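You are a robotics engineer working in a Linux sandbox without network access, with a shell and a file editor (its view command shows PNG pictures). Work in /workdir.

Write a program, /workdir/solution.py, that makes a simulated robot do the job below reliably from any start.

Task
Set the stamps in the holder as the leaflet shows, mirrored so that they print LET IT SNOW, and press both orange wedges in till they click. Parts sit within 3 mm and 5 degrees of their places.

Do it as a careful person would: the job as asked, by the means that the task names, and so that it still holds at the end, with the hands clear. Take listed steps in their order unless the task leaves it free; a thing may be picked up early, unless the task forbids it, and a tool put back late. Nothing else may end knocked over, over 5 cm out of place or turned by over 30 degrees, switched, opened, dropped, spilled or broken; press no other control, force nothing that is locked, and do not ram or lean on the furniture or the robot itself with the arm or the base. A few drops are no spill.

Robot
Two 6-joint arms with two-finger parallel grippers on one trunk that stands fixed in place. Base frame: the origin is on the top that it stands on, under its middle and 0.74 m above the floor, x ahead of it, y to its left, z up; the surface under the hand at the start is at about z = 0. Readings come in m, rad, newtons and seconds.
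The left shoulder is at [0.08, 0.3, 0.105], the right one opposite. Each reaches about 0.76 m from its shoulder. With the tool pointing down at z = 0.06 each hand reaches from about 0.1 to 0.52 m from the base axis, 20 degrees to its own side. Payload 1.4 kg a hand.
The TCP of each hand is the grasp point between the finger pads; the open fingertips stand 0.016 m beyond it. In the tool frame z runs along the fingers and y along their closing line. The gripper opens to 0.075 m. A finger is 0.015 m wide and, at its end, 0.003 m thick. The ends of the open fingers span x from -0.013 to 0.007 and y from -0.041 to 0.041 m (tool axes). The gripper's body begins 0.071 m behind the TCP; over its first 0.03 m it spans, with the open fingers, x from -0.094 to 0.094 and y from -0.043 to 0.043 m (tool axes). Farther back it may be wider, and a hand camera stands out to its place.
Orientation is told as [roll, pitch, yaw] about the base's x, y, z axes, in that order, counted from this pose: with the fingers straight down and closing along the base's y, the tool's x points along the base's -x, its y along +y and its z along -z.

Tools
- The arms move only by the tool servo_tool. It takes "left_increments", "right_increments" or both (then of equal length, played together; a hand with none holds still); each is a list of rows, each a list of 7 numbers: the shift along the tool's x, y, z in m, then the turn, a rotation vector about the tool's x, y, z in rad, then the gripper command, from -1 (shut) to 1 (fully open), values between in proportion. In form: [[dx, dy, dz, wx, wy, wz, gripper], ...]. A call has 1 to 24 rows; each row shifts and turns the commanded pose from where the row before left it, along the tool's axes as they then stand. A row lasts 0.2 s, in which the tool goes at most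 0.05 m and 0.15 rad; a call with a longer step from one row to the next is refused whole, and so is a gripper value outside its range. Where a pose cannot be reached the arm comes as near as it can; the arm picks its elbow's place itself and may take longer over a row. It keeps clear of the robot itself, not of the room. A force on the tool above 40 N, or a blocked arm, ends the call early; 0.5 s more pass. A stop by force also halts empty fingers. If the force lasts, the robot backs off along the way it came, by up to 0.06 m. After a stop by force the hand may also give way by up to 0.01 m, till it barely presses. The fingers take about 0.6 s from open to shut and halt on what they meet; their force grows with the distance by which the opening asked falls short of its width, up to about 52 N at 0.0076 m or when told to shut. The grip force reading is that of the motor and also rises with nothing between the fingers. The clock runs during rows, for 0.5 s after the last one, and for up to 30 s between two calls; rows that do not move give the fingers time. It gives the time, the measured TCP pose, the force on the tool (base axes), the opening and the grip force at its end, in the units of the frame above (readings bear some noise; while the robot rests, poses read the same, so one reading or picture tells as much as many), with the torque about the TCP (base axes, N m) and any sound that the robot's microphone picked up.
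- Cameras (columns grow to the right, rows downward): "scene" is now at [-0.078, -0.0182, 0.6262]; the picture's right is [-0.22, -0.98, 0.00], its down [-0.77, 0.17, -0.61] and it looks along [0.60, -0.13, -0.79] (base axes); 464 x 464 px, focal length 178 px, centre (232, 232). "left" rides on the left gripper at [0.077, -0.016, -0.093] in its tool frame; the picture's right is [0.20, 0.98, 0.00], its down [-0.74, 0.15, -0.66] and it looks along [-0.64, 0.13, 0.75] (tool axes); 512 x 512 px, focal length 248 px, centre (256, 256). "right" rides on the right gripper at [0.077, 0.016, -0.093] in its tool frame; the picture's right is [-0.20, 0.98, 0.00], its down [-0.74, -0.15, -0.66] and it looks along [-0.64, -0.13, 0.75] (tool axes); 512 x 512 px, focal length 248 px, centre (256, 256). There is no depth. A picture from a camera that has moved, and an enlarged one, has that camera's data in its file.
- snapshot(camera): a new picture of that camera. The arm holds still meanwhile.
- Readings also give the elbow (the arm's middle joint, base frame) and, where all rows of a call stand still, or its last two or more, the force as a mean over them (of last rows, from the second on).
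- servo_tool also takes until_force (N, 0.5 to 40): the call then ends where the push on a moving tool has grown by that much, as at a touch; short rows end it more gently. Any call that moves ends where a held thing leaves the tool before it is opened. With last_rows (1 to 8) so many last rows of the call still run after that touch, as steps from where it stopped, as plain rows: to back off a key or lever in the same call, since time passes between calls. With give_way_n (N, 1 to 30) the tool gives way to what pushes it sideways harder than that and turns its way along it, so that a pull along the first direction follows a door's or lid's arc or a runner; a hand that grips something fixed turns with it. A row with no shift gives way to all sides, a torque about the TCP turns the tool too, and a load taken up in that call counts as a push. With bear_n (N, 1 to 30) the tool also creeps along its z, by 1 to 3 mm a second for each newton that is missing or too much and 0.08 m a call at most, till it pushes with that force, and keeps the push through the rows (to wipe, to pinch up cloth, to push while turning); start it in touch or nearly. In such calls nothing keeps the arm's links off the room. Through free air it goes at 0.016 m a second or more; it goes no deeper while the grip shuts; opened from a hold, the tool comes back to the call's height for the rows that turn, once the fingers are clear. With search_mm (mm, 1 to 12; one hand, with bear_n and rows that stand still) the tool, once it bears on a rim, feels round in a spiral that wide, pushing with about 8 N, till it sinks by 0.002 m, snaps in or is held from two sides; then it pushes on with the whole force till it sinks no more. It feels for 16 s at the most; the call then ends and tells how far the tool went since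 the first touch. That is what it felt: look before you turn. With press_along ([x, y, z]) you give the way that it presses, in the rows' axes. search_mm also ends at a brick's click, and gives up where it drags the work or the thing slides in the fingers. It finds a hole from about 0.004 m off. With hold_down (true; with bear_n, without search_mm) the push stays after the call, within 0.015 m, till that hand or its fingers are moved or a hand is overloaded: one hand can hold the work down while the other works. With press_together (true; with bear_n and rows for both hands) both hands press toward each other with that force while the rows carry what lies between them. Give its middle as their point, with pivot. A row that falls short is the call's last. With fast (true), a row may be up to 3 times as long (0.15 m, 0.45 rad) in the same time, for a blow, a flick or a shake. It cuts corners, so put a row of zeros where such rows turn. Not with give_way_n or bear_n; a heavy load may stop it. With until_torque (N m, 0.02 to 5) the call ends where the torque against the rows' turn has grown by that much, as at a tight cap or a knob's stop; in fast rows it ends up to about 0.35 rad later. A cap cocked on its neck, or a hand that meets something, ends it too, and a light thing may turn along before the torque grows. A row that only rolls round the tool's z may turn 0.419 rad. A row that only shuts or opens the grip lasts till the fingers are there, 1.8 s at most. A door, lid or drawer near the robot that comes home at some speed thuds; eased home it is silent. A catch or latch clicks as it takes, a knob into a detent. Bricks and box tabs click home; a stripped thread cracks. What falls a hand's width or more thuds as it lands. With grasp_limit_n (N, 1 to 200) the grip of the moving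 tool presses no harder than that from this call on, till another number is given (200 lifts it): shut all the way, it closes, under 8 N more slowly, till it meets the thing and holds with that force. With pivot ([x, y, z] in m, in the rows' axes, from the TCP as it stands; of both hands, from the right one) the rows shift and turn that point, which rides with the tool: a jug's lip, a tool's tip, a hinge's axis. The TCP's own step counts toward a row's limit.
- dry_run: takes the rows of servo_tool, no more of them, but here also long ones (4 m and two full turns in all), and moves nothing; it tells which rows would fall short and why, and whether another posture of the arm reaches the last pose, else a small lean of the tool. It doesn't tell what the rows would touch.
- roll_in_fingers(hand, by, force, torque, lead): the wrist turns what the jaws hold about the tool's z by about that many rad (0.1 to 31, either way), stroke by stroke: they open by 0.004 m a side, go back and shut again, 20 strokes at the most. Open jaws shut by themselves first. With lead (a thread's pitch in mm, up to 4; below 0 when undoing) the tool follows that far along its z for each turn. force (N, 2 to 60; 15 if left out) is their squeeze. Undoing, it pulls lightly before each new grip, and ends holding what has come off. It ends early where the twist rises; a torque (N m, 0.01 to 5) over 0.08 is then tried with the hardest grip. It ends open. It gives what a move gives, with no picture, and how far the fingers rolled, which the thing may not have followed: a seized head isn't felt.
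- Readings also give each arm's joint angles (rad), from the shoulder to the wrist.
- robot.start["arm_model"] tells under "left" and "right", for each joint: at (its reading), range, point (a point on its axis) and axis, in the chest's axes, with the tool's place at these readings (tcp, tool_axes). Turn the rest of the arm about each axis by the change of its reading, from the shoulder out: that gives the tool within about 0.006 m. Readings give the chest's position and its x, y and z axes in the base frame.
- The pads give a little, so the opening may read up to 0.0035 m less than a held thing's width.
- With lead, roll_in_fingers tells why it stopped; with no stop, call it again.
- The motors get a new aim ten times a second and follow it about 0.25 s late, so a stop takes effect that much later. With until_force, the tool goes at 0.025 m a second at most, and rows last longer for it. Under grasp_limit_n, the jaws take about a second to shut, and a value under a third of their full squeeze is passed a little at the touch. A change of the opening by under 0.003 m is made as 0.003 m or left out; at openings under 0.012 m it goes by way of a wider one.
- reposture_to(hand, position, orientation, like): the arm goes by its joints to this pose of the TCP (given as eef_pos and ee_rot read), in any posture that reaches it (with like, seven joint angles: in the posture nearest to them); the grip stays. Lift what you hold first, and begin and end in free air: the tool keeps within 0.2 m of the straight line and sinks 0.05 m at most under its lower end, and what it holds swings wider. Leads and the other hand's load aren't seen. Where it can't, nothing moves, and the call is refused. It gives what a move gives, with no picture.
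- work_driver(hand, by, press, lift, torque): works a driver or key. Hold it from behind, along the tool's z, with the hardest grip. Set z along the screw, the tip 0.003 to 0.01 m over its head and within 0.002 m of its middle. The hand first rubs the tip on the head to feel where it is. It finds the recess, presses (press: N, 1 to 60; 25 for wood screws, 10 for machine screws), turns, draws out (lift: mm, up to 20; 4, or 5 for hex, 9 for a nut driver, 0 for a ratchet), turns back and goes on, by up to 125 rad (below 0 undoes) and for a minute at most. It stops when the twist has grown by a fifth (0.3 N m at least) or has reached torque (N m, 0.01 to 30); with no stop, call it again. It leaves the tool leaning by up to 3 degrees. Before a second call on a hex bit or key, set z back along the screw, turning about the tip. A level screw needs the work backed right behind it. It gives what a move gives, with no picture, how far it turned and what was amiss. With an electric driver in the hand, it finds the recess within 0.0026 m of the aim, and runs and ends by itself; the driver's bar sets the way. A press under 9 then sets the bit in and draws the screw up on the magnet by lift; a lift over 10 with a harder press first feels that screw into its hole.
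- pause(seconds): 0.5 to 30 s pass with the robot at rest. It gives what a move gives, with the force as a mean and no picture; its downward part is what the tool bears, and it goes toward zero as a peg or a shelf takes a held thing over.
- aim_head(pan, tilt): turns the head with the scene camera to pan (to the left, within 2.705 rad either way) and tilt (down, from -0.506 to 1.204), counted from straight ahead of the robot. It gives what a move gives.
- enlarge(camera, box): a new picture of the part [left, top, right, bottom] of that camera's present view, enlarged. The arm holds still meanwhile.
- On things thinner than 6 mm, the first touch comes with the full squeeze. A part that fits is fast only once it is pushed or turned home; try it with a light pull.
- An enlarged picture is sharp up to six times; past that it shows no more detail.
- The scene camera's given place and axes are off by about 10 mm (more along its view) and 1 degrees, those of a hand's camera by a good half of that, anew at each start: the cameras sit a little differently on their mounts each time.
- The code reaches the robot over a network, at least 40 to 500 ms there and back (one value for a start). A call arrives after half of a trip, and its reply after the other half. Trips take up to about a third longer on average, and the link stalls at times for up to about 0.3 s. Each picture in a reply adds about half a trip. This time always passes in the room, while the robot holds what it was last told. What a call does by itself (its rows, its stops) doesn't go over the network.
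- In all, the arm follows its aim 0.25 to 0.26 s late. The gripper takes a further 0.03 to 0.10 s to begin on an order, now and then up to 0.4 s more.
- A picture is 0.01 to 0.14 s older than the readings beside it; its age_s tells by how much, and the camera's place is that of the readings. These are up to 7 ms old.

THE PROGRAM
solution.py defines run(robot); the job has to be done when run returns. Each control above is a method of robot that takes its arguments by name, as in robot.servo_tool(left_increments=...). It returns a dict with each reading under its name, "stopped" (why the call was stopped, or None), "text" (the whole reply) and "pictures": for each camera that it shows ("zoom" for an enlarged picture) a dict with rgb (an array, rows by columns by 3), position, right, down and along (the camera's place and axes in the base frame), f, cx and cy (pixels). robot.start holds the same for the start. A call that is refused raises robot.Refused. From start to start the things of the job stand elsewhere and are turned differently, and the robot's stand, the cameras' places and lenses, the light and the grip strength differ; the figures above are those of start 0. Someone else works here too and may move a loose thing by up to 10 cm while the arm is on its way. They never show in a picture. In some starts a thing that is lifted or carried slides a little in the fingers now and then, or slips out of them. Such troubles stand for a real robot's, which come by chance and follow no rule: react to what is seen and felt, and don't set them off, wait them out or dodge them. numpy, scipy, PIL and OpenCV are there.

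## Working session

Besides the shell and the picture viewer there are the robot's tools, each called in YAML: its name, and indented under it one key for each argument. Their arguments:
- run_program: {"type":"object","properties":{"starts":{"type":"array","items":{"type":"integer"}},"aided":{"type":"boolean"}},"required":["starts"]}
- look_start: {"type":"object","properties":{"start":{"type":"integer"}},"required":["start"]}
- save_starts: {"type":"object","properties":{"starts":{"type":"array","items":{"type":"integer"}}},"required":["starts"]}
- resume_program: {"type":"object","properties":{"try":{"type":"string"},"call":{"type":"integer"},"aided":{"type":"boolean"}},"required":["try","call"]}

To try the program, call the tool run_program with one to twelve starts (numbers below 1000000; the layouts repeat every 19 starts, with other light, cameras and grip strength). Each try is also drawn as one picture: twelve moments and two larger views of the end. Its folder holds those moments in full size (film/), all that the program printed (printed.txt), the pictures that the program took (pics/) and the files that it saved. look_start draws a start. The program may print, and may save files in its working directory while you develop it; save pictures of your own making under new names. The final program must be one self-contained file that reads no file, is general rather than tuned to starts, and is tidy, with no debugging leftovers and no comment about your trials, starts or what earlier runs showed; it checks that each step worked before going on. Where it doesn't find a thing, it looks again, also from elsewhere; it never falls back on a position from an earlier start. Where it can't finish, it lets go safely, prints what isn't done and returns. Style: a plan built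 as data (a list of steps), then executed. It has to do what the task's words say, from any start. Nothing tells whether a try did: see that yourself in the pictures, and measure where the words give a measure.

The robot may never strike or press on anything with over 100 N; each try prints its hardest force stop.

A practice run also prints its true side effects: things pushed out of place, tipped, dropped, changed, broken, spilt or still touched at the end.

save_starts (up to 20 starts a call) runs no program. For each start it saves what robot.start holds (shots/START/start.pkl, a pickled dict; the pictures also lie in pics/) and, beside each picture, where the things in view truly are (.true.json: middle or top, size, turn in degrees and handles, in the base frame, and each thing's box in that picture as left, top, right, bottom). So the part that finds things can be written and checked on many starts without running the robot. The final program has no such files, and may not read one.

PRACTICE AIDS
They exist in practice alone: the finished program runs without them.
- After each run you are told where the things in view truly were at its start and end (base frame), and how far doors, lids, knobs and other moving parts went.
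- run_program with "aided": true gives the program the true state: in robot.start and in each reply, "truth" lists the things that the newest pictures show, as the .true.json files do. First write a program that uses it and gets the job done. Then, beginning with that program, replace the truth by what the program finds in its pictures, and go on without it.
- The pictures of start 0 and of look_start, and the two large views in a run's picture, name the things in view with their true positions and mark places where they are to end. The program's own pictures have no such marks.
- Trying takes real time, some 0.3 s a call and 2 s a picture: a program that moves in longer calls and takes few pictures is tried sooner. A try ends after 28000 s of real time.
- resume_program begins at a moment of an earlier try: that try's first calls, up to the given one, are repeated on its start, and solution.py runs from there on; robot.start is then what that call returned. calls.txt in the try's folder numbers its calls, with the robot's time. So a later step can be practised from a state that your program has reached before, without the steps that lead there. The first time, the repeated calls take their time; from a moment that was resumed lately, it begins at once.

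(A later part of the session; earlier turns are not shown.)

```bash
cd /workdir; cat src/b_vision.py
```

```text
# ---------------------------------------------------------------------------- shapes of the kit

class Solid:
    """A convex part, given by rectangular sections (half x, half y, z) in mm."""

    SPACING = 1.5 * MM

    def __init__(self, sections, rests, relief=0.0):
        self.corners = np.vstack([rectangle(*section) for section in sections]) * MM
        self.rests, self.top = rests, self.corners[:, Z].max()
        hull = ConvexHull(self.corners)
        samples = []
        for i, others in enumerate(hull.neighbors):
            for j in others[others > i]:
                normals = hull.equations[[i, j], :3]
                if normals[0] @ normals[1] < 0.999:
                    a, b = self.corners[np.intersect1d(hull.simplices[i], hull.simplices[j])]
                    for point in polyline([a, b], self.SPACING)[1:-1]:
                        samples.append([point, unit(b - a), *normals])
        self.points, self.along, *self.normals = np.moveaxis(np.array(samples), 1, 0)
        top = self.corners[-4:] * [0.9, 0.9, 1] + [0, 0, relief]
        self.envelope = np.vstack([self.corners, top])

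    def edges(self, view, pose):
        """The outline, and the creases within it, as the view shows them."""
        sight = carry(np.linalg.inv(pose), at(view.place)[None]) - self.points
        first, second = ((normal * unit(sight)).sum(1) for normal in self.normals)
        outward = np.where((first > second)[:, None], self.normals[1], self.normals[0])
        bare = view.sample(view.fingers, carry(pose, self.points + 0.6 * MM * outward)) < 0.5
        outline, crease = bare & (first * second < 0), bare & (np.minimum(first, second) > 0.15)
        return [(self.points[outline], self.along[outline], outward[outline], view.warmth, False),
                (self.points[crease], self.along[crease], outward[crease], view.light, True)]

    def rest_height(self, pose):
        """How high the middle stands over the lowest corner."""
        return -(pose[..., Z, :3] @ self.envelope.T).min(-1)


class Rim:
    """The outer edge of the holder's top."""

    SPACING = 3 * MM

    def __init__(self):
        corners = rectangle(*HOLDER_HALF)
        sides = [(polyline([a, b], self.SPACING)[1:-1], unit(b - a))
                 for a, b in zip(corners, np.roll(corners, -1, 0))]
        self.points = np.vstack([points for points, _ in sides])
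        self.along = np.vstack([0 * points + along for points, along in sides])

    def edges(self, view, pose):
        points = carry(pose, self.points)
        open_to_view = (view.sample(view.hidden, points) < 0.1) & view.within(view.pixels(points), 4)
        along = self.along[open_to_view]
        return [(self.points[open_to_view], along, np.cross(along, [0, 0, 1]), view.metal, False)]


def spun(poses, count, span=2 * np.pi):
    return (turn(Z, np.arange(count) * span / count)[:, None] @ np.array(poses)).reshape(-1, 4, 4)


STAMP_SOLID = Solid(
    [(10.5, 10.5, -12), (12, 12, -10.5), (12, 12, 10.9), (10.9, 10.9, 12)],
    np.vstack([spun(FACES[:1], 9, np.pi / 2),
               spun([turn(X, 22 * DEG), turn(X, 25 * DEG) @ turn(Z, 45 * DEG), turn(X, 42 * DEG)], 24)]),
    RELIEF)
WEDGE_SOLID = Solid(
    [(10.65, 5.25, -11.7), (12, 9.15, -3.7), (12, 9.15, 10.6), (10.9, 8.05, 11.7)],
    np.vstack([spun(FACES[[1, 3]], 30), spun(FACES[[0, 5]], 15, np.pi)]))
RIM = Rim()

# The raised faces as seen from above, in mm to the right and toward the back: half width and pen strokes.
ROUND = vectors(np.cos(np.arange(25) * np.pi / 12), np.sin(np.arange(25) * np.pi / 12))
GLYPHS = {
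    "L": (6.5, [[(4.7, 9), (4.7, -7.3), (-7, -7.3)]]),
    "E": (6.7, [[(-7, 7.3), (4.9, 7.3), (4.9, -7.3), (-7, -7.3)], [(4.9, 0.2), (-4.5, 0.2)]]),
    "T": (7.7, [[(-8, 7.3), (8, 7.3)], [(0, 7.3), (0, -9)]]),
    "I": (2.0, [[(0, 9), (0, -9)]]),
    "N": (7.4, [[(-5.8, 9), (-5.8, -9), (5.8, 9), (5.8, -9)]]),
    "W": (10.4, [[(-8.8, 9), (-4.6, -9), (0, 9), (4.6, -9), (8.8, 9)]]),
    "O": (9.0, [ROUND * (6.7, 7.5)]),
    "S": (8.0, [[(-4.9, 5.6), (-4.1, 6.8), (-2.2, 7.6), (0.2, 7.7), (3, 7.2), (4.8, 5.6), (5, 3.6), (3.6, 1.7),
                 (0.2, 0.5), (-3.4, -0.5), (-5.4, -2.3), (-5.6, -4.4), (-4.2, -6.6), (-1.4, -7.5),
                 (1.8, -7.4), (4.5, -6.3), (5.4, -4.9)]]),
    "*": (11.0, [[tip, -tip] for tip in 8.4 * ROUND[0:12:4]] + [4.4 * ROUND]),
}
NAMES = list(GLYPHS)
REVERSIBLE = ("I", "N", "O", "*", WEDGE)
GLYPH_CELL = 0.5 * MM


def glyph_picture(half_width, strokes):
    """A glyph over the stamp's x (rows) and y (columns)."""
    cells = (np.arange(44) - 21.5) * GLYPH_CELL / MM
    back, left = grid(cells, cells).T
    pen = (1.83, 1.48)
    line = np.vstack([polyline(stroke, 0.2) for stroke in strokes])
    distance = cKDTree(line / pen).query(vectors(-left, back) / pen)[0]
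    inside = np.minimum.reduce([(1 - distance) * 1.65, half_width - abs(left), 8.9 - abs(back)])
    return np.clip(0.5 + inside / 0.7, 0, 1).reshape(44, 44).astype(np.float32)


GLYPH_PICTURES = {name: glyph_picture(*glyph) for name, glyph in GLYPHS.items()}


# ---------------------------------------------------------------------------- pictures

def white_balance(pictures):
    """Gains that give the board its known green."""
    pixels = np.vstack([cv2.blur(picture["rgb"], (3, 3)).reshape(-1, 3) for picture in pictures]) + 1.0
    red, green, blue = np.log(pixels).T
    board = (green - red > 0.3) & (green - blue > 0.1) & (red - blue > -0.7) & (pixels[:, 1] > 35)
    if board.sum() < 300:
        return None
    return np.float32([np.exp(np.median((green - red)[board]) - 0.54), 1,
                       np.exp(np.median((green - blue)[board]) - 0.15)])


class View:
    """A picture, its camera's pose and what its colours tell."""

    def __init__(self, picture, place, gains):
        self.place, self.focal = place, picture["f"]
        self.centre = np.array([picture["cx"], picture["cy"]], float)
        self.size = np.array(picture["rgb"].shape[1::-1])
        rgb = cv2.GaussianBlur(picture["rgb"] * gains, (0, 0), 0.7)
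        red, green, blue = cv2.split(np.log(rgb + 8))
        self.light = np.log(rgb.mean(2) + 8)
        self.green = (green - red > 0.2) & (green - blue > 0.05) & (red - blue > -0.6)
        self.teal = (red - blue < -0.5) & (green - blue < 0.08)
        self.dark = (rgb.max(2) < 50) & (green - red < 0.15)
        self.warm = (red - blue > 0.11) & (rgb[..., 0] - rgb[..., 2] > 9) & (green - red < 0.12)
        self.orange = (green - blue > 0.26) & (red - green > 0.27)
        self.wood = self.warm & (red - green < 0.22)
        self.red_ink = np.clip((red - green - 0.25) / 0.3, 0, 1) * (green - blue < 0.3)
        self.teal_ink = np.clip((blue - red - 0.05) / 0.4, 0, 1)
        self.parts = self.fill_parts()
        inner = cv2.erode(self.parts, disc(2)) > 0
        self.warmth = np.where(inner, 1, np.clip(red - blue, -0.25, 0.22) / 0.22).astype(np.float32)
        self.metal = np.sqrt(rgb[..., 0] / 25)
        self.fingers, self.hidden = (np.float32(cv2.dilate(cv2.morphologyEx(mask, cv2.MORPH_OPEN, disc(2)), disc(2)))
                                     for mask in (np.uint8(self.dark), self.dark | self.parts))

    def fill_parts(self):
        """Wood, red and orange, together with the labels and snowflakes that they enclose."""
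        warm = np.uint8(self.warm)
        near = cv2.morphologyEx(warm, cv2.MORPH_CLOSE, disc(2))
        flakes = np.uint8(self.teal) & cv2.morphologyEx(warm, cv2.MORPH_CLOSE, disc(2 + self.focal / 80))
        outlines = cv2.findContours(near | flakes, cv2.RETR_EXTERNAL, cv2.CHAIN_APPROX_SIMPLE)[0]
        filled = cv2.drawContours(0 * warm, outlines, -1, 1, cv2.FILLED)
        return cv2.morphologyEx(filled & np.uint8(~self.green | (near | flakes > 0)), cv2.MORPH_OPEN, disc(1))

    def pixels(self, points):
        local = (points - at(self.place)) @ self.place[:3, :3]
        return self.centre + self.focal * local[..., :2] / np.maximum(local[..., 2:], 1e-4)

    def scale(self, point):
        """Pixels per metre at a point."""
        return self.focal / np.maximum((point - at(self.place)) @ self.place[:3, Z], 0.02)

    def point_at(self, pixels, height):
        """Where the rays through these pixels reach a height."""
        ray = vectors(*np.moveaxis((pixels - self.centre) / self.focal, -1, 0), 1) @ self.place[:3, :3].T
        return at(self.place) + ray * ((height - self.place[Z, 3]) / np.minimum(ray[..., Z:], -1e-3))

    def within(self, pixels, margin=0):
        return ((pixels > margin) & (pixels < self.size - margin)).all(-1)

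    @staticmethod
    def read(image, pixels):
        if not pixels.size:
            return np.zeros(pixels.shape[:-1], np.float32)
        where = np.float32(np.clip(pixels, -9, 9999) - 0.5).reshape(len(pixels), -1, 2)
        return cv2.remap(np.float32(image), where, None, cv2.INTER_LINEAR).reshape(pixels.shape[:-1])

    def sample(self, image, points):
        return self.read(image, self.pixels(points))

    def flatten(self, image, frame, shape, cell):
        """The image as it lies on a frame's plane, with x down the rows and y along them."""
        xs, ys = ((np.arange(n) - (n - 1) / 2) * cell for n in shape)
        return self.sample(image, carry(frame, grid(xs, ys, [0])).reshape(*shape, 3))

    def cover(self, points):
        """A mask of the outline round some points."""
        outline = cv2.convexHull(np.int32(np.clip(self.pixels(points), -9999, 9999)))
        return cv2.fillConvexPoly(np.zeros(self.size[::-1], np.uint8), outline, 1)

    def trace(self, pose, points, along, outward, image, either_way, reach):
        """Find edges near a shape's points: the pixel, the normal there and whether each is distinct."""
        here = self.pixels(carry(pose, points))
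        tangent = unit(self.pixels(carry(pose, points + 1e-4 * along)) - here)
        normal = tangent[:, ::-1] * [1, -1]
        normal *= np.sign(((self.pixels(carry(pose, points + 1e-4 * outward)) - here) * normal).sum(1))[:, None]
        blur = max(0.7, reach / 8)
        steps = np.arange(-reach - 3 * blur, reach + 3 * blur, blur / 2)
        across = here[:, None] + steps[:, None] * normal[:, None]
        profile = sum(self.read(image, across + k * tangent[:, None]) for k in (-1, 0, 1)) / 3
        fall = -5 * gaussian_filter1d(profile, 2, axis=1, order=1)
        fall = 2 * abs(fall) if either_way else fall
        peak = (fall >= np.roll(fall, 1, 1)) & (fall > np.roll(fall, -1, 1)) & (abs(steps) < reach)
        best = (np.minimum(fall, 1) * peak * (1 - 0.4 * abs(steps) / reach)).argmax(1).clip(1, len(steps) - 2)
        rows = np.arange(len(best))
        before, top, after = (fall[rows, best + k] for k in (-1, 0, 1))
        offset = steps[best] + blur / 4 * np.clip((before - after) / np.minimum(before - 2 * top + after, -1e-6), -1, 1)
        found = here + offset[:, None] * normal
        return found, normal, peak[rows, best] & (top > 0.15) & self.within(found, 4)

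    def fit(self, shape, start, spread, reaches, axes=None):
        """Draw a shape onto the edges in the picture.

        spread: how far it may shift along and turn about the axes.  reaches: how far each round
        looks for the edges.  Returns the pose and, for each kind of edge, the share that fits.
        """
        frame = moved_to(np.eye(4) if axes is None else axes, at(start))
        own, scale, change = np.linalg.inv(frame) @ start, self.scale(at(start)), np.eye(4)
        prior = np.diag(np.asarray(spread, float) ** -2)
        for reach in reaches:
            pose = frame @ change @ own
            groups = shape.edges(self, pose)
            traced = [(group[0], *self.trace(pose, *group, max(reach * scale, 1.8))) for group in groups]
            points, found, normal, good = (np.concatenate(column) for column in zip(*traced))
            kinds = np.repeat(np.arange(len(groups)), [len(group[0]) for group in groups])
            weight = good * np.where(kinds == 0, 1, 0.5 * (reach < 1.2 * MM)) * shape.SPACING / STAMP_SIDE
            facing = unit(np.c_[normal, -((found - self.centre) * normal).sum(1) / self.focal])
            facing = facing @ self.place[:3, :3].T @ frame[:3, :3]
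            eye = carry(np.linalg.inv(frame), at(self.place)[None])
            tolerance = max(reach / 3, 0.35 / scale)
            for _ in range(4):
                now = carry(change @ own, points)
                miss = ((eye - now) * facing).sum(1)
                slope = np.c_[facing, np.cross(now, facing)]
                pull = slope.T * weight / (1 + (miss / tolerance) ** 2) ** 2 / (tolerance / 2) ** 2
                change = twist(np.linalg.solve(pull @ slope + prior,
                                               pull @ miss - prior @ step_between(np.eye(4), change))) @ change
        fits = good * np.exp(-0.5 * (miss / tolerance) ** 2)
        return frame @ change @ own, [fits[kinds == k].sum() / max((kinds == k).sum(), 20) for k in range(len(groups))]

    def find_holder(self):
        """The holder's pose wherever it stands on the board, with either long side at the back."""
        cell, shape = 4 * MM, (190, 380)
        frame = shift(0.3, 0, HOLDER_TOP)
        grey = np.where(self.green, -1, np.where(self.hidden > 0, 0, 1))
        plan = self.flatten(grey, frame, shape, cell)
        cells = grid(*[(np.arange(67) - 33) * cell] * 2, [0])
        best = (0, None)
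        for yaw in turn(Z, np.arange(-90, 90, 4) * DEG):
            beyond = (abs(carry(yaw.T, cells)[:, :2]) - HOLDER_HALF).max(1).reshape(67, 67)
            inside, around = beyond < 0, (beyond > 0) & (beyond < 18 * MM)
            score = cv2.filter2D(plan, -1, inside / inside.sum() - around / around.sum())
            if score.max() > best[0]:
                where = (np.unravel_index(score.argmax(), shape) - (np.array(shape) - 1) / 2) * cell
                best = (score.max(), frame @ shift(*where, 0) @ yaw)
        dbg("find_holder", best[0])
        if best[0] < 0.9:
            return None
        pose, (share,) = self.fit(RIM, best[1], np.repeat([20 * MM, 4 * DEG], 3),
                                  np.array([12, 8, 5, 3, 1.5, 0.8, 0.8]) * MM)
        dbg("rim share", share)
        return pose if share > 0.6 else None

    def fit_holder(self, guess):
        """The holder's pose if it is near the guess, and the share of its rim that fits."""
        pose, (share,) = self.fit(RIM, guess, np.repeat([3 * MM, 0.4 * DEG], 3), np.array([6, 3, 1.5, 0.8, 0.8]) * MM)
        return pose, share

    def blobs(self, mask):
        """Where patches of the mask lie that are about as large as a part, or a few."""
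        _, _, stats, middles = cv2.connectedComponentsWithStats(mask)
        points = self.point_at(middles[1:] + 0.5, 20 * MM)
        share = stats[1:, cv2.CC_STAT_AREA] / (self.scale(points) * STAMP_SIDE) ** 2
        return points[(share > 0.35) & (share < 10)]

    def outline_matches(self, mask, solid, point, rests):
        """For each way of resting, where near the point the solid's outline fits the mask best, and how well."""
        cell, span, half = 1.25 * MM, 36, 22
        sight = unit(point - at(self.place))
        first = unit(np.cross(sight, self.place[:3, Y]))
        frame = shift(point)
        frame[:3, :3] = np.array([first, np.cross(sight, first), sight]).T
        plan = self.flatten(mask, frame, (2 * span + 1,) * 2, cell)
        distance = norm(point - at(self.place))
        corners = carry(rests, solid.corners) @ frame[:3, :3]
        corners = corners[..., 1::-1] * distance / (distance + corners[..., 2:]) / cell + half
        scores, places = [], []
        for outline in corners:
            inside = np.zeros((2 * half + 1,) * 2, np.uint8)
            cv2.fillConvexPoly(inside, cv2.convexHull(np.int32(outline * 16)), 1, shift=4)
            around = cv2.dilate(inside, disc(2)) - inside
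            inside = cv2.erode(inside, None)
            weights = np.float32(inside / inside.sum() * 2 - around / around.sum())
            _, score, _, (column, row) = cv2.minMaxLoc(cv2.matchTemplate(plan, weights, cv2.TM_CCORR))
            scores.append(score)
            places.append([row + half - span, column + half - span, 0])
        return np.array(scores), carry(frame, np.array(places) * cell)

    def find_part(self, mask, point, ground, hints):
        """The part that explains the mask near a point best: its solid, pose and how well it fits."""
        patch = self.cover(point + STAMP_SOLID.corners * 1.3) & mask
        orange = (patch & self.orange).sum() > (patch & self.wood).sum()
        solid = WEDGE_SOLID if orange else STAMP_SOLID
        own = mask & (cv2.dilate(np.uint8(self.orange), disc(2)) if orange else
                      1 - cv2.morphologyEx(np.uint8(self.orange), cv2.MORPH_OPEN, disc(3)))
        known = [moved_to(part.pose, 0) for part in hints
                 if part.solid is solid and norm(at(part.pose) - point) < 15 * MM]
        rests = np.array(known + list(solid.rests))
        scores, places = self.outline_matches(own, solid, point, rests)
        flat = abs(rests[:, Z, :3]).max(1) > 0.999
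        ranked = np.argsort(-scores - 0.04 * flat)
        best_flat = ranked[flat[ranked]][0]
        trials = [(i, rests[i], 15 * DEG)
                  for i in dict.fromkeys([*range(len(known)), *ranked[:12 if orange else 4], best_flat])]
        trials += [(best_flat, rests[best_flat] @ face, 1 * DEG) for face in (FACES[:1] if orange else FACES)]
        best = (solid, None, 0)
        for i, rest, lean in trials:
            height = ground(places[i]) + solid.rest_height(rest)
            start = moved_to(rest, self.point_at(self.pixels(places[i]), height))
            pose, shares = self.fit(solid, start, [8 * MM] * 3 + [lean, lean, 15 * DEG],
                                    np.array([4, 2.5, 1.5, 1, 1]) * MM)
            upright = apart(pose, level(pose))[1] < 7 * DEG
            if upright:
                pose, shares = self.fit(solid, level(pose), [4 * MM] * 3 + [1 * DEG, 1 * DEG, 9 * DEG], [MM, MM])
                pose = level(pose)
            score = shares[0] + 0.3 * shares[1] - 0.1 * (not upright) + 0.05 * (i < len(known))
            if score > best[2]:
                best = (solid, pose, score)
        return best

    def read_face(self, face, shape=(52, 52)):
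        """How like each glyph, at each quarter turn, the relief on a face is."""
        red, teal = (np.minimum.reduce([self.flatten(ink, face @ shift(0, 0, height), shape, GLYPH_CELL)
                                        for height in (0.2 * RELIEF, 0.6 * RELIEF, RELIEF)])
                     for ink in (self.red_ink, self.teal_ink))
        return np.array([[likeness(np.rot90(teal if name == "*" else red, -quarters), name).max()
                          for name in NAMES] for quarters in range(4)])

    def shows_seated(self, name, pose):
        """Whether the part with this name is seen at this pose, give or take some millimetres along the row."""
        if name != WEDGE:
            match = self.read_face(pose @ shift(0, 0, STAMP_SOLID.top), (52, 58))
            dbg("  seated", name, match[:, NAMES.index(name)], match.max())
            return match[0, NAMES.index(name)] > max(0.72, match.max() - 0.025)
        crown = self.cover(carry(pose, rectangle(8 * MM, 5 * MM, WEDGE_SOLID.top))) > 0
        around = self.cover(carry(pose, 1.7 * WEDGE_SOLID.corners)) > 0
        for across in (-np.ptp(SLOT_X), 0, np.ptp(SLOT_X)):
            around &= self.cover(carry(pose @ shift(across, 0, 0), 1.25 * WEDGE_SOLID.corners)) == 0
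        dbg("  seated wedge", (self.orange & crown).sum() / crown.sum(), (self.orange & around).sum() / crown.sum())
        return (self.orange & crown).sum() > 0.8 * crown.sum() > 4 * (self.orange & around).sum()


def ways_round(name):
    """The turns about the upright axis that leave a part looking the same."""
    return HALF_TURNS[:1 + (name in REVERSIBLE)]


def likeness(ink, name):
    """For each place of a glyph within the ink, their overlap from 0 to 1."""
    ink, glyph = np.ascontiguousarray(ink, np.float32), GLYPH_PICTURES[name]
    total = cv2.matchTemplate(ink ** 2, np.ones_like(glyph), cv2.TM_CCORR)
    return 2 * cv2.matchTemplate(ink, glyph, cv2.TM_CCORR) / (total + (glyph ** 2).sum())


class Part:
    """A stamp or wedge: where it lies, and what has been read on each face of its body."""

    def __init__(self, solid, pose):
        self.solid, self.body, self.spin = solid, pose, np.eye(4)
        self.name = WEDGE if solid is WEDGE_SOLID else None
        self.match, self.sight = np.zeros((6, 4, len(NAMES))), np.zeros(6)
        self.looks, self.seat = [], None

    @property
    def pose(self):
        return self.body @ self.spin

    def put(self, pose):
        self.body = pose @ self.spin.T

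    def saw(self, view, pose):
        if self.solid is WEDGE_SOLID:
            self.body = nearest(pose @ HALF_TURNS, self.body)
            return
        body = nearest(pose @ CUBE_TURNS, self.body)
        distance, angle = apart(body, self.body)
        if distance > 12 * MM or angle > 25 * DEG:
            self.sight[:] = self.match[:] = 0
        self.body = body
        faces = body @ FACES @ shift(0, 0, STAMP_SIDE / 2)
        facing = (unit(at(view.place) - at(faces)) * faces[:, :3, Z]).sum(1)
        for i in np.flatnonzero(facing > np.maximum(0.7 * self.sight, 0.3)):
            self.match[i], self.sight[i] = view.read_face(faces[i]), facing[i]
        face, quarters, glyph = np.unravel_index(self.match.argmax(), self.match.shape)
        if self.match.max() > 0.72:
            self.name = NAMES[glyph]
            self.spin = nearest(CUBE_TURNS[4 * face + quarters] @ ways_round(self.name), self.spin)
        else:
            hidden = np.argmax(self.match.max((1, 2)) - self.sight + 0.1 * faces[:, Z, Z])
            self.name, self.spin = None, FACES[hidden]
```

```bash
cd /workdir; cat src/a_core.py src/c_plan.py | head -c 29000
```

```text
"""Set the stamps for LET IT SNOW in their holder and lock both rows with the wedges.

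The arms are first calibrated by looking at the holder.  Every part is then found and read,
turned or handed over by way of a free spot where one grip cannot do it, and set under the
hand camera.  Poses are 4 x 4 matrices in metres.  The holder's frame lies in the middle of
its top, with x toward the red arrow and y to the left; a part that is set has the same axes.
"""
import contextlib
import re

import cv2
import numpy as np
from scipy.ndimage import gaussian_filter1d
from scipy.spatial import ConvexHull, cKDTree
from scipy.spatial.transform import Rotation

MM, DEG = 1e-3, np.pi / 180
X, Y, Z = range(3)

# The leaflet's rows, back one first, each from the right end; * is a snowflake.
ROWS = ("LET*IT", "*SNOW*")
WEDGE = "wedge"

BOARD_HALF, BOARD_TOP = (170 * MM, 340 * MM), 8 * MM
HOLDER_HALF, HOLDER_TOP = (48.4 * MM, 95.6 * MM), 27 * MM
SLOT_X, SLOT_HALF, SLOT_DEPTH = (22.8 * MM, -22.8 * MM), (12.4 * MM, 81.35 * MM), 10 * MM
STAMP_SIDE, RELIEF = 24 * MM, 2.5 * MM
LEAFLET_SLOPE, LEAFLET_TOP, SHIRT_TOP = 2.0, 0.27, 0.11
MAST = np.array([[0, 0, 0], [-0.16, 0, 0.6]])


class Trouble(Exception):
    """A step could not be done."""


# ---------------------------------------------------------------------------- geometry

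def turn(axis, angle):
    angle = np.asarray(angle, float)
    i, j = (axis + 1) % 3, (axis + 2) % 3
    pose = np.zeros(angle.shape + (4, 4)) + np.eye(4)
    pose[..., i, i] = pose[..., j, j] = np.cos(angle)
    pose[..., j, i], pose[..., i, j] = np.sin(angle), -np.sin(angle)
    return pose


def shift(x, y=None, z=None):
    by = np.asarray(x, float) if y is None else vectors(x, y, z)
    pose = np.zeros(by.shape[:-1] + (4, 4)) + np.eye(4)
    pose[..., :3, 3] = by
    return pose


def vectors(*parts):
    return np.stack(np.broadcast_arrays(*parts), -1).astype(float)


def twist(step):
    """The pose for a shift and a rotation vector."""
    step = np.asarray(step, float)
    pose = shift(step[..., :3])
    rotation = Rotation.from_rotvec(step[..., 3:].reshape(-1, 3)).as_matrix()
    pose[..., :3, :3] = rotation.reshape(step.shape[:-1] + (3, 3))
    return pose


def step_between(a, b):
    """The shift and rotation vector, in a's axes, that lead from pose a to pose b."""
    pose = np.linalg.inv(a) @ b
    rotation = Rotation.from_matrix(pose[..., :3, :3].reshape(-1, 3, 3)).as_rotvec()
    return np.concatenate([pose[..., :3, 3], rotation.reshape(pose.shape[:-2] + (3,))], -1)


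def apart(a, b):
    """Distance and angle between poses."""
    step = step_between(a, b)
    return norm(step[..., :3]), norm(step[..., 3:])


def carry(pose, points):
    return points @ np.swapaxes(pose[..., :3, :3], -1, -2) + pose[..., None, :3, 3]


def at(pose):
    return pose[..., :3, 3]


def moved_to(pose, point):
    return shift(point - at(pose)) @ pose


def swivelled(pose, angle):
    return moved_to(turn(Z, angle) @ pose, at(pose))


def norm(v):
    return np.linalg.norm(v, axis=-1)


def unit(v):
    return v / np.maximum(norm(v), 1e-12)[..., None]


def gap(points, a, b):
    """The least distance from some points to the line between a and b."""
    way, points = (b - a)[..., None, :], points - a[..., None, :]
    share = np.clip((points * way).sum(-1) / (way * way).sum(-1), 0, 1)
    return norm(points - share[..., None] * way).min(-1)


def grid(*axes):
    return vectors(*np.meshgrid(*axes, indexing="ij")).reshape(-1, len(axes))


def rectangle(half_x, half_y, z=0.0):
    return vectors(np.array([1, 1, -1, -1]) * half_x, np.array([-1, 1, 1, -1]) * half_y, z)


def cloud(point, radius):
    """Six points that stand round a point."""
    return point + radius * np.vstack([np.eye(3), -np.eye(3)])


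def polyline(corners, spacing):
    """Evenly spaced points along a line through the corners."""
    corners = np.asarray(corners, float)
    run = np.r_[0, np.cumsum(norm(np.diff(corners, axis=0)))]
    where = np.linspace(0, run[-1], int(run[-1] / spacing) + 2)
    return vectors(*(np.interp(where, run, column) for column in corners.T))


def disc(radius):
    return cv2.getStructuringElement(cv2.MORPH_ELLIPSE, (2 * int(radius) + 1,) * 2)


DOWN = turn(Y, np.pi)
FACES = np.array([np.eye(4), turn(X, np.pi / 2), turn(X, -np.pi / 2),
                  turn(Y, np.pi / 2), turn(Y, -np.pi / 2), turn(X, np.pi)]).round()
CUBE_TURNS = (FACES[:, None] @ turn(Z, np.arange(4) * np.pi / 2)).round().reshape(24, 4, 4)
HALF_TURNS = CUBE_TURNS[[0, 2]]


def nearest(poses, other):
    """Of some poses, the one that is turned most like another."""
    return poses[np.argmax((poses[:, :3, :3] * other[:3, :3]).sum((1, 2)))]


def level(pose):
    """The pose with the axis that is most nearly upright set upright."""
    up = pose[:3, np.argmax(abs(pose[Z, :3]))]
    axis = np.cross(up * np.sign(up[Z]), [0, 0, 1])
    lean = unit(axis) * np.arcsin(min(norm(axis), 1))
    return moved_to(twist(np.r_[0, 0, 0, lean]) @ pose, at(pose))


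# ---------------------------------------------------------------------------- the arms

def reported_camera(picture):
    pose = shift(picture["position"])
    axes = np.array([picture[axis] for axis in ("right", "down", "along")]).T
    pose[:3, :3] = Rotation.from_matrix(axes).as_matrix()
    return pose


def reported_tool(readings, side):
    roll, pitch, yaw = readings[side + "_ee_rot"]
    return shift(readings[side + "_eef_pos"]) @ turn(Z, yaw) @ turn(Y, pitch) @ turn(X, roll) @ DOWN


class Arm:
    """Kinematics of one arm, with the errors that set its true pose apart from its readings."""

    SHOULDER, LINKS, BEND = (0.02, 0.105), np.array([0.264, 0.2522, 0.074]), 0.2402
    TIP = shift(0.0436, 0, 0.1664)
    # Errors: six joint offsets, four joints' sag per N m of load, the camera's seat on its mount.
    USUAL = np.r_[[0] * 6, np.array([0, 0, 0.58, 0.58]) * DEG, [0] * 6]
    SPREAD = np.r_[[1.6 * DEG] * 6, np.array([0.08, 0.12, 0.12, 0.12]) * DEG, [6 * MM] * 3, [0.5 * DEG] * 3]

    def __init__(self, side, start):
        model = start["arm_model"][side]
        self.side = side
        self.base = np.array(model["point"][0][:2])
        self.outward = np.sign(self.base[Y])
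        self.limits = np.sort(np.delete(model["range"], 2, 0).T * [-self.outward, 1, 1, 1, 1, 1], 0)
        self.mount = np.linalg.inv(reported_tool(start, side)) @ reported_camera(start["pictures"][side])
        self.errors = self.USUAL.copy()
        self.ready, self.home = (np.array([swing * DEG, 0, 1.35, 1.4, np.pi / 2, 0]) for swing in (0, 125 * self.outward))
        self.hull = self.shape(OPENING)[1][::3]

    def chain(self, joints):
        """The radii and heights of shoulder, elbow, forearm's end and wrist, and the wrist's and tool's poses."""
        swing, lift, bend, pitch, roll, spin = np.moveaxis(joints, -1, 0)
        lean = vectors(0, lift, lift + bend - self.BEND, lift + bend + pitch)
        radii = self.SHOULDER[0] + np.cumsum(np.r_[0, self.LINKS] * np.sin(lean), -1)
        heights = self.SHOULDER[1] + np.cumsum(np.r_[0, self.LINKS] * np.cos(lean), -1)
        wrist = (shift(*self.base, 0) @ turn(Z, swing) @ shift(radii[..., 3], 0, heights[..., 3])
                 @ turn(Y, lean[..., 3] - np.pi))
        return radii, heights, wrist, wrist @ turn(X, np.pi / 2 - roll) @ DOWN @ turn(Z, spin) @ self.TIP

    def forward(self, joints):
        return self.chain(joints)[3]

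    def inverse(self, tool):
        """Joint angles for tool poses; not a number where the arm is too short."""
        flange = tool @ np.linalg.inv(DOWN @ self.TIP)
        x, y = np.moveaxis(at(flange)[..., :2] - self.base, -1, 0)
        swing = np.arctan2(y, x)
        hand = turn(Z, -swing) @ flange
        lean = np.pi + np.arctan2(hand[..., 0, 2], hand[..., 2, 2])
        upper, fore, last = self.LINKS
        out = np.hypot(x, y) - self.SHOULDER[0] - last * np.sin(lean)
        up = at(flange)[..., Z] - self.SHOULDER[1] - last * np.cos(lean)
        with np.errstate(invalid="ignore"):
            bend = np.arccos((out ** 2 + up ** 2 - upper ** 2 - fore ** 2) / (2 * upper * fore))
        lift = np.arctan2(out, up) - np.arctan2(fore * np.sin(bend), upper + fore * np.cos(bend))
        bend = bend + self.BEND
        return vectors(swing, lift, bend, lean - lift - bend, np.arccos(np.clip(-hand[..., 1, 2], -1, 1)),
                       -np.arctan2(hand[..., 1, 0], hand[..., 1, 1]))

    def misreading(self, joints, errors):
        """How far the joints truly stand from their readings."""
        radii, _, wrist, tool = self.chain(joints)
        hand = at(tool) - 0.11 * tool[..., :3, Z]
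        along = vectors(np.cos(joints[..., 0]), np.sin(joints[..., 0]))
        weights = [(12, radii[..., :2].mean(-1)), (10, radii[..., 1:3].mean(-1)), (4, radii[..., 3]),
                   (9, ((hand[..., :2] - self.base) * along).sum(-1))]
        loads = [sum(weight * (radius - radii[..., i]) for weight, radius in weights[i:]) for i in range(3)]
        loads.append((np.cross(hand - at(wrist), [0, 0, 9]) * wrist[..., :3, X]).sum(-1))
        sag = errors[..., 6:10] * vectors(*loads)
        return errors[..., :6] + vectors(0, *np.moveaxis(sag, -1, 0), 0)

    def tool(self, joints, errors=None):
        return self.forward(joints + self.misreading(joints, self.errors if errors is None else errors))

    def eye(self, errors=None):
        """The camera's pose in the tool's frame."""
        return self.mount @ twist((self.errors if errors is None else errors)[..., 10:])

    def joints_for(self, tool):
        """The readings at which the tool truly has this pose."""
        true = self.inverse(tool)
        return true - self.misreading(true - self.errors[:6], self.errors)

    def slack(self, joints):
        """How far the joints stay inside their ranges; negative where they do not."""
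        room = np.minimum(joints - self.limits[0], self.limits[1] - joints).min(-1)
        return np.nan_to_num(np.minimum(room, joints[..., 2] - self.BEND - 0.3), nan=-1.0)

    def room(self, joints):
        """How far the arm keeps from itself, from the head's mast and from the other arm at home."""
        radii, heights, _, tool = self.chain(joints)
        links = carry(shift(*self.base, 0) @ turn(Z, joints[..., 0]), vectors(radii, 0, heights))
        shoulder, elbow, forearm_end, _ = np.moveaxis(links, -2, 0)
        forearm, hand = np.linspace(elbow, forearm_end, 8, axis=-2), carry(tool, self.hull)
        foot, other = vectors(*self.base, [0, self.SHOULDER[1]]), vectors(*self.base * [1, -1], [0, 0.4])
        return np.minimum.reduce([gap(hand, *foot) - 58 * MM, gap(hand, shoulder, elbow) - 46 * MM,
                                  gap(hand, *other) - 48 * MM, gap(hand, *MAST) - 42 * MM,
                                  gap(forearm, *MAST) - 70 * MM])

    def shape(self, opening):
        """Points on the hand in the tool's frame: those of the fingertips, and all the others."""
        tips, bulk = [], []
        for z, back, thick in FINGER:
            xs = np.linspace(back, 7.5, int((7.5 - back) / (5 if z > -10 else 12)) + 2)
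            ys = np.outer([-1, 1], opening / MM / 2 + np.array([0, thick])).ravel()
            (tips if z > -10 else bulk).append(grid(xs, ys, [z]) * MM)
        bulk.append(grid(np.linspace(-97, 10, 8), np.linspace(-50, 50, 7), [-58]) * MM)
        bulk.append(grid([-97, -45, 10], [-50, 0, 50], [-80, -105]) * MM)
        bulk.append(grid([-85, -44, 0], [-40, 0, 40], [-140, -190]) * MM)
        bulk.append(carry(self.mount, grid([-20, 0, 20], [-20, 0, 20], [-28, 2]) * MM))
        return np.vstack(tips), np.vstack(bulk)


OPENING = 34 * MM
# A finger's sections in mm: z, the x of its back edge, its thickness.
FINGER = ((16, -11, 3), (12, -13, 4), (8, -15, 5), (4, -17, 6.5), (-4, -23, 9), (-12, -29, 12),
          (-20, -36, 16), (-29, -46, 25), (-38, -56, 28), (-45, -70, 28), (-52, -96, 28))


class Calibration:
    """A Kalman filter over both arms' errors and the holder's place on the board."""

    def __init__(self, arms, holder):
        self.arms = arms
        place = [holder[X, 3], holder[Y, 3], np.arctan2(holder[Y, X], holder[X, X])]
        self.state = np.r_[Arm.USUAL, Arm.USUAL, place]
        self.cover = np.diag(np.r_[Arm.SPREAD, Arm.SPREAD, 15 * MM, 15 * MM, 1.2 * DEG] ** 2)

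    def holder(self, state=None):
        x, y, yaw = np.moveaxis((self.state if state is None else state)[..., -3:], -1, 0)
        return shift(x, y, HOLDER_TOP) @ turn(Z, yaw)

    def errors(self, arm, state):
        first = self.arms.index(arm) * len(Arm.USUAL)
        return state[..., first:first + len(Arm.USUAL)]

    def update(self, misfit):
        """Take in a sighting, given as its misfit in standard deviations; refuse an unlikely one."""
        state = self.state
        for _ in range(3):
            values = misfit(state + np.vstack([0 * state, 1e-6 * np.eye(len(state))]))
            slope = (values[1:] - values[0]).T / 1e-6
            surprise = values[0] + slope @ (self.state - state)
            trust = np.linalg.inv(slope @ self.cover @ slope.T + np.eye(len(surprise)))
            gain = self.cover @ slope.T @ trust
            state = self.state - gain @ surprise
        dbg("update", surprise @ trust @ surprise, surprise)
        if surprise @ trust @ surprise > 50:
            return False
        self.state, self.cover = state, self.cover - gain @ slope @ self.cover
        for arm in self.arms:
            arm.errors = self.errors(arm, state)
        return True

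    def saw_holder(self, arm, joints, holder_in_camera):
        def misfit(state):
            errors = self.errors(arm, state)
            seen = arm.tool(joints, errors) @ arm.eye(errors) @ holder_in_camera
            return step_between(self.holder(state), seen) / np.repeat([0.9 * MM, 0.25 * DEG], 3)
        return self.update(misfit)

    def loosen_holder(self, distance, angle):
        self.cover[-3:, -3:] += np.diag([distance, distance, angle]) ** 2


# ---------------------------------------------------------------------------- what stands where

class Terrain:
    """A map of how high things stand on the table."""

    CELL, CORNER, SHAPE = 2 * MM, np.array([-0.45, -1.0]), (680, 1000)
    FRAME = shift(*(CORNER + CELL * (np.array(SHAPE) - 1) / 2), 0)

    def __init__(self, heights=0.0):
        self.heights = np.zeros(self.SHAPE, np.float32) + np.float32(heights)

    def add(self, points, height=None):
        """Stand a block on the outline of these points."""
        cells = (points[:, :2] - self.CORNER) / self.CELL
        outline = cv2.convexHull(np.int32(cells[:, ::-1] * 16))
        inside = cv2.fillConvexPoly(np.zeros(self.SHAPE, np.uint8), outline, 1, shift=4) > 0
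        self.heights[inside] = np.maximum(self.heights[inside], points[:, Z].max() if height is None else height)

    def widened(self, by, floor=0.0):
        return Terrain(np.maximum(cv2.dilate(self.heights, disc(round(by / self.CELL))), floor))

    def under(self, points):
        cells = np.clip(np.rint((points[..., :2] - self.CORNER) / self.CELL), 0, np.array(self.SHAPE) - 1).astype(int)
        return self.heights[cells[..., 0], cells[..., 1]]

    def clearance(self, poses, points):
        points = carry(poses, points)
        return (points[..., Z] - self.under(points)).min(-1)


class Table:
    """All that is known of the things on the table."""

    def __init__(self, arms):
        self.arms = arms
        self.ground, self.fixed = Terrain(), Terrain(SHIRT_TOP)
        self.board = self.holder = None
        self.parts, self.leads, self.dead_ends, self.bans = [], [], [], []

    def lay_out(self, view):
        """Map the board, the leaflet that leans behind it, the shirt and the robot's feet."""
        def patch(mask, height):
            plan = np.uint8(view.flatten(mask, shift(0, 0, height) @ Terrain.FRAME, Terrain.SHAPE, Terrain.CELL) > 0.5)
            plan = cv2.morphologyEx(cv2.morphologyEx(plan, cv2.MORPH_OPEN, disc(3)), cv2.MORPH_CLOSE, disc(8))
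            outlines = cv2.findContours(plan, cv2.RETR_EXTERNAL, cv2.CHAIN_APPROX_SIMPLE)[0]
            return [outline[:, 0, ::-1] * Terrain.CELL + Terrain.CORNER for outline in outlines
                    if cv2.contourArea(outline) * Terrain.CELL ** 2 > 0.003]

        greens = [outline for outline in patch(view.green, BOARD_TOP)
                  if norm(outline - at(self.holder)[:2]).min() < 0.3]
        if not greens:
            raise Trouble("the board is not in sight")
        self.board = cv2.boxPoints(cv2.minAreaRect(np.float32(np.vstack(greens))))
        self.ground = Terrain()
        self.ground.add(self.board, BOARD_TOP)
        xs = Terrain.CORNER[X] + Terrain.CELL * np.arange(Terrain.SHAPE[0])
        leaflet = np.minimum((xs - self.board[:, X].max() - 8 * MM) * LEAFLET_SLOPE, LEAFLET_TOP)
        self.fixed = Terrain(np.maximum(self.ground.heights, leaflet[:, None]))
        shirt = patch(view.teal, 0)
        for height in np.arange(0.01, SHIRT_TOP + MM, 0.02):
            covered = view.flatten(view.teal, shift(0, 0, height - 0.01) @ Terrain.FRAME, Terrain.SHAPE, Terrain.CELL)
            for outline in shirt:
                heap = Terrain()
                heap.add(outline, height + 0.01)
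                self.fixed.heights = np.maximum(self.fixed.heights, heap.heights * (cv2.blur(covered, (9, 9)) > 0.3))
        self.fixed.add(0.05 * ROUND, 0.06)
        for arm in self.arms:
            self.fixed.add(arm.base + rectangle(0.036, 0.1)[:, :2], 0.012)

    def terrain(self, without=None):
        """All that stands on the table, but for one part."""
        terrain = Terrain(self.fixed.heights)
        if self.holder is not None:
            terrain.add(carry(self.holder, rectangle(*HOLDER_HALF)))
        for part in self.parts:
            if part is not without:
                terrain.add(carry(part.pose, part.solid.envelope))
        for lead in self.leads:
            terrain.add(lead + STAMP_SOLID.corners * 1.4)
        return terrain

    def support(self, point):
        """The height of the table, board or holder under a point."""
        on_holder = (abs(carry(np.linalg.inv(self.holder), point[None])[0, :2]) < HOLDER_HALF).all()
        return HOLDER_TOP if on_holder else float(self.ground.under(point))

    def region(self):
        """The least and the greatest x and y at which a part may lie."""
        low, high = self.board.min(0), self.board.max(0)
        return np.array([-0.01, low[Y] - 0.2]), high + [6 * MM, 0.2]

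    def loose(self):
        return [part for part in self.parts if part.seat is None]

    def free_spots(self, part):
        """Places on the board where a part can be put down and gripped again."""
        terrain = self.terrain(part).widened(34 * MM)
        low, high = self.board.min(0) + 30 * MM, self.board.max(0) - 30 * MM
        spots = grid(np.arange(low[X], high[X], 0.035), np.arange(low[Y], high[Y], 0.035), [BOARD_TOP])
        return spots[abs(terrain.under(spots) - BOARD_TOP) < MM]


# ---------------------------------------------------------------------------- grips and routes

HOVER, SKYLINE = 40 * MM, 40 * MM
GRIP = DOWN @ shift(-2 * MM, 0, -17.5 * MM)
CLOSING_AXES = np.array([turn(Z, a * DEG) for a in (90, -90, 0, 180)] + [turn(X, a * DEG) for a in (90, -90)])
GRASPS = (CLOSING_AXES[:, None] @ turn(Y, np.arange(72) * 5 * DEG) @ GRIP).reshape(-1, 4, 4)
ON_THE_FACE = np.repeat([0, 0, 0, 0, 1, 1], 72)
YAWS, TILTS = np.arange(12) * 30 * DEG, np.arange(-60, 51, 5) * DEG
APPROACHES = (turn(Z, YAWS)[:, None] @ turn(Y, TILTS) @ GRIP).reshape(-1, 4, 4)
RESTS = spun(FACES, len(YAWS))


def nearest_grasp(tools):
    """The index in GRASPS for tool poses in the part's frame."""
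    return (tools[..., :3, :3].reshape(*tools.shape[:-2], 9) @ GRASPS[:, :3, :3].reshape(-1, 9).T).argmax(-1)


# For each way of resting on a free spot: the approaches that meet two faces squarely, and their grasps.
REST_APPROACHES = np.array([[(yaw + side) % len(YAWS) * len(TILTS) + tilt
                             for side in range(0, len(YAWS), 3) for tilt in range(len(TILTS))]
                            for yaw in range(len(YAWS)) for _ in FACES])
REST_GRASPS = nearest_grasp(np.linalg.inv(RESTS)[:, None] @ APPROACHES[REST_APPROACHES])


def opening_for(skew):
    """How wide the fingers open for a part that lies askew between them."""
    return OPENING + STAMP_SIDE * (np.cos(skew) + abs(np.sin(skew)) - 1)


def hovering(tool, height=HOVER):
    """The tool drawn back upward, square to its closing line."""
    closing = tool[..., :3, Y]
    return shift(height * unit([0, 0, 1] - closing * closing[..., Z:])) @ tool


class Reach:
    """Tells how well an arm can take up poses among the things on the table."""

    def __init__(self, table, arm, without=None, opening=OPENING):
        self.arm = arm
        self.bans = [tool for banned, tool in table.bans if banned is arm]
        self.tips, self.bulk = arm.shape(opening)
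        self.terrain = table.terrain(without)
        self.snug, self.roomy = self.terrain.widened(4 * MM), self.terrain.widened(6 * MM)

    def cost(self, tools, hover=HOVER):
        """From 0 for an easy pose up to infinity for one that cannot be had."""
        shape, tools = tools.shape[:-2], tools.reshape(-1, 4, 4)
        joints = self.arm.joints_for(np.array([tools, hovering(tools, hover)]))
        slack = self.arm.slack(joints).min(0)
        possible = (slack > 0.03) & (tools[:, Z, Z] < -0.6) & (abs(tools[:, Z, Y]) < 0.55)
        costs, tools = np.full(len(tools), np.inf), tools[possible]
        tips = self.terrain.clearance(tools, self.tips)
        bulk = np.minimum(self.roomy.clearance(tools, self.bulk), self.arm.room(joints[:, possible]).min(0))
        costs[possible] = (np.where((tips > 0) & (bulk > 3 * MM), 0, np.inf) + 0.6 * (1 - tools[:, Z, Z] ** 2)
                           + 1.2 * (self.snug.clearance(tools, self.tips) < 0) + np.clip(1 - bulk / (14 * MM), 0, 1)
                           + 6 * np.maximum(0.15 - slack[possible], 0))
        for ban in self.bans if len(tools) else ():
            distance, angle = apart(ban, tools)
            costs[possible] += 2.0 * ((distance < 20 * MM) & (angle < 20 * DEG))
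        return costs.reshape(shape)


class Route:
    """The cheapest chain of grips that gets a part to its seat, by way of free spots where needed."""

    def __init__(self, table, part, seat):
        self.table, self.part, self.seat = table, part, table.holder @ seat
        self.tries = 2
        self.reach = {arm: Reach(table, arm, part) for arm in table.arms}
        self.spots = table.free_spots(part)
        self.awkward = ON_THE_FACE * (0.3 if part.name == WEDGE else 2.0)
        lowest = part.solid.rest_height(FACES).min()
        tools = shift(self.spots + [0, 0, lowest])[:, None] @ APPROACHES
        detour = 0.5 * (norm(self.spots - at(part.pose)) + norm(self.spots - at(self.seat)))
        picks, self.puts, self.put_tilts, self.holding = {}, {}, {}, {}
        for arm, reach in self.reach.items():
            picks[arm] = reach.cost(tools)
            askew = abs(TILTS[:, None] - TILTS) / (10 * DEG)
            options = picks[arm].reshape(-1, len(YAWS), 1, len(TILTS)) + np.where(askew < 1.6, 0.5 * askew ** 2, np.inf)
            self.puts[arm] = options.min(-1).reshape(picks[arm].shape) + detour[:, None]
            self.put_tilts[arm] = options.argmin(-1).reshape(picks[arm].shape)
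            self.holding[arm] = self.setting_costs(arm, GRASPS).min(0)
        upside_down = np.where(RESTS[:, Z, Z] < -0.5, 2, 0)
        for _ in range(4):
            self.resting = 1 + upside_down + np.minimum.reduce(
                [(picks[arm][:, REST_APPROACHES] + (self.holding[arm] + self.awkward)[REST_GRASPS]).min(-1)
                 for arm in picks])
            for arm in picks:
                np.minimum.at(self.holding[arm], REST_GRASPS, self.putting_costs(arm).min(0, initial=np.inf))

    def setting_costs(self, arm, grasps):
        """The cost of setting the part straight into its seat with each grasp, either way round."""
        grasps = ways_round(self.part.name)[:, None] @ grasps
        tips = carry(grasps, self.reach[arm].tips)
        toward_neighbour = np.where(tips[..., Z] < STAMP_SOLID.top + 2 * MM, -tips[..., Y], 0).max(-1)
        fitting = ((abs(grasps[..., X, Y]) > 0.95) & (grasps[..., Z, Z] < -np.cos(28 * DEG))
                   & (toward_neighbour < self.part.solid.corners[:, Y].max()))
        costs, grasps = np.full(fitting.shape, np.inf), grasps[fitting]
        tools = shift(0, 0, 1.5 * MM) @ self.seat @ grasps
        costs[fitting] = self.reach[arm].cost(tools, 30 * MM) + 3 * (1 - grasps[:, Z, Z] ** 2)
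        return costs

    def putting_costs(self, arm):
        return self.puts[arm][:, REST_APPROACHES] + self.resting[:, :, None]

    def forgo(self, spot):
        for puts in self.puts.values():
            puts[norm(self.spots - spot) < 60 * MM] += 10

    def first_grip(self):
        """The cost, arm, tool pose and skew of the best grip on the part as it lies; askew only at need."""
        options = []
        for skew in np.array([0, -12, 12, -24, 24, -36, 36]) * DEG:
            tools = swivelled(self.part.pose, skew) @ GRASPS
            for arm in self.reach:
                reach = Reach(self.table, arm, self.part, opening_for(skew))
                costs = reach.cost(tools) + self.holding[arm] + self.awkward + (2 + abs(skew)) * (skew != 0)
                options.append((costs.min(), arm, tools[costs.argmin()], skew))
        return min(options, key=lambda option: option[0])

    def goal(self, arm, grasp):
        """The part's pose in its seat if it is best set there with this grasp, else None."""
        costs = self.setting_costs(arm, grasp[None])[:, 0]
        if self.tries > 0 and costs.min() < self.stopover(arm, grasp)[0] + 1:
            return self.seat @ ways_round(self.part.name)[costs.argmin()]
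        return None

    def stopover(self, arm, grasp):
        """The cost of the best free spot for the part in this grasp, the spot and the tool's turn there."""
        costs = np.where(REST_GRASPS == nearest_grasp(grasp), self.putting_costs(arm), np.inf)
        if not np.isfinite(costs).any():
            return np.inf, None, None
        spot, rest, link = np.unravel_index(costs.argmin(), costs.shape)
        approach = REST_APPROACHES[rest, link]
        approach += self.put_tilts[arm][spot, approach] - approach % len(TILTS)
        return costs.min(), self.spots[spot], APPROACHES[approach]


def lookouts(table, arm, point, distances, margin, rolls=(0,)):
    """Joint readings from which the hand camera sees a point well, and the camera's poses there."""
    yaw, tilt, roll, distance = grid(np.arange(24) * 15 * DEG, np.arange(-40, 21, 10) * DEG, rolls, distances).T
    aim = carry(arm.eye(), distance[:, None] * unit(np.array([0, -0.33, 1])))
    tools = shift(point) @ turn(Z, yaw) @ turn(Y, tilt) @ turn(X, roll) @ DOWN @ shift(-aim)
    joints = arm.joints_for(tools)
    possible = arm.slack(joints) > 0.08
    joints, tools = joints[possible], tools[possible]
    skyline = table.terrain().widened(margin, SKYLINE)
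    clear = (skyline.clearance(tools, np.vstack(arm.shape(OPENING))) > margin) & (arm.room(joints) > 20 * MM)
    screens = table.fixed.widened(14 * MM)
    for post in [np.zeros(2)] + [each.base for each in table.arms]:
        screens.add(post + 0.055 * ROUND, 0.15)
    sights = point + np.linspace(0.15, 1, 25)[:, None, None] * (at(tools @ arm.eye()) - point)
    clear &= (sights[..., Z] > screens.under(sights)).all(0)
    return joints[clear], tools[clear] @ arm.eye()


def path_over(terrain, arm, points, corners, margin):
    """Joint waypoints through the corners, with the arm raised so that the points clear the terrain."""
    line = polyline(corners, 0.08)
    high = line.copy()
    high[:, 1], high[:, 2] = np.maximum(line[:, 1] - 0.9, -0.9), np.minimum(line[:, 2], 1.9)
    raised = np.linspace(line, high, 30, axis=1)
    clearance = terrain.clearance(arm.tool(raised), points)
    need = (clearance >= np.minimum(margin, clearance.max(1, keepdims=True))).argmax(1)
    need = np.maximum.reduce([need, np.r_[need[1:], 0], np.r_[0, need[:-1]]])
    need = np.minimum(np.maximum.accumulate(need), np.maximum.accumulate(need[::-1])[::-1])
    return np.vstack([raised[np.arange(len(line)), need], line[-1]])


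def find_path(terrain, arm, points, start, end, margin):
    """The direct path if it keeps off the robot itself, else the detour that does so best."""
    wanted = np.minimum(arm.room(np.array([start, end])).min() - 2 * MM, 12 * MM)
    best = (-np.inf, None)
    for via in ((start + end) / 2, np.r_[start[0], end[1:]], np.r_[end[0], start[1:]], arm.ready,
                np.r_[0, end[1:]], np.r_[0, start[1:]]):
        path = path_over(terrain, arm, points, [start, via, end], margin)
        best = max(best, (arm.room(path).min(), path), key=lambda option: opt
```

```bash
cd /workdir; cat src/a_core.py src/c_plan.py | tail -c +29001
```

```text
ion[0])
        if best[0] > wanted:
            break
    return best[1]
```

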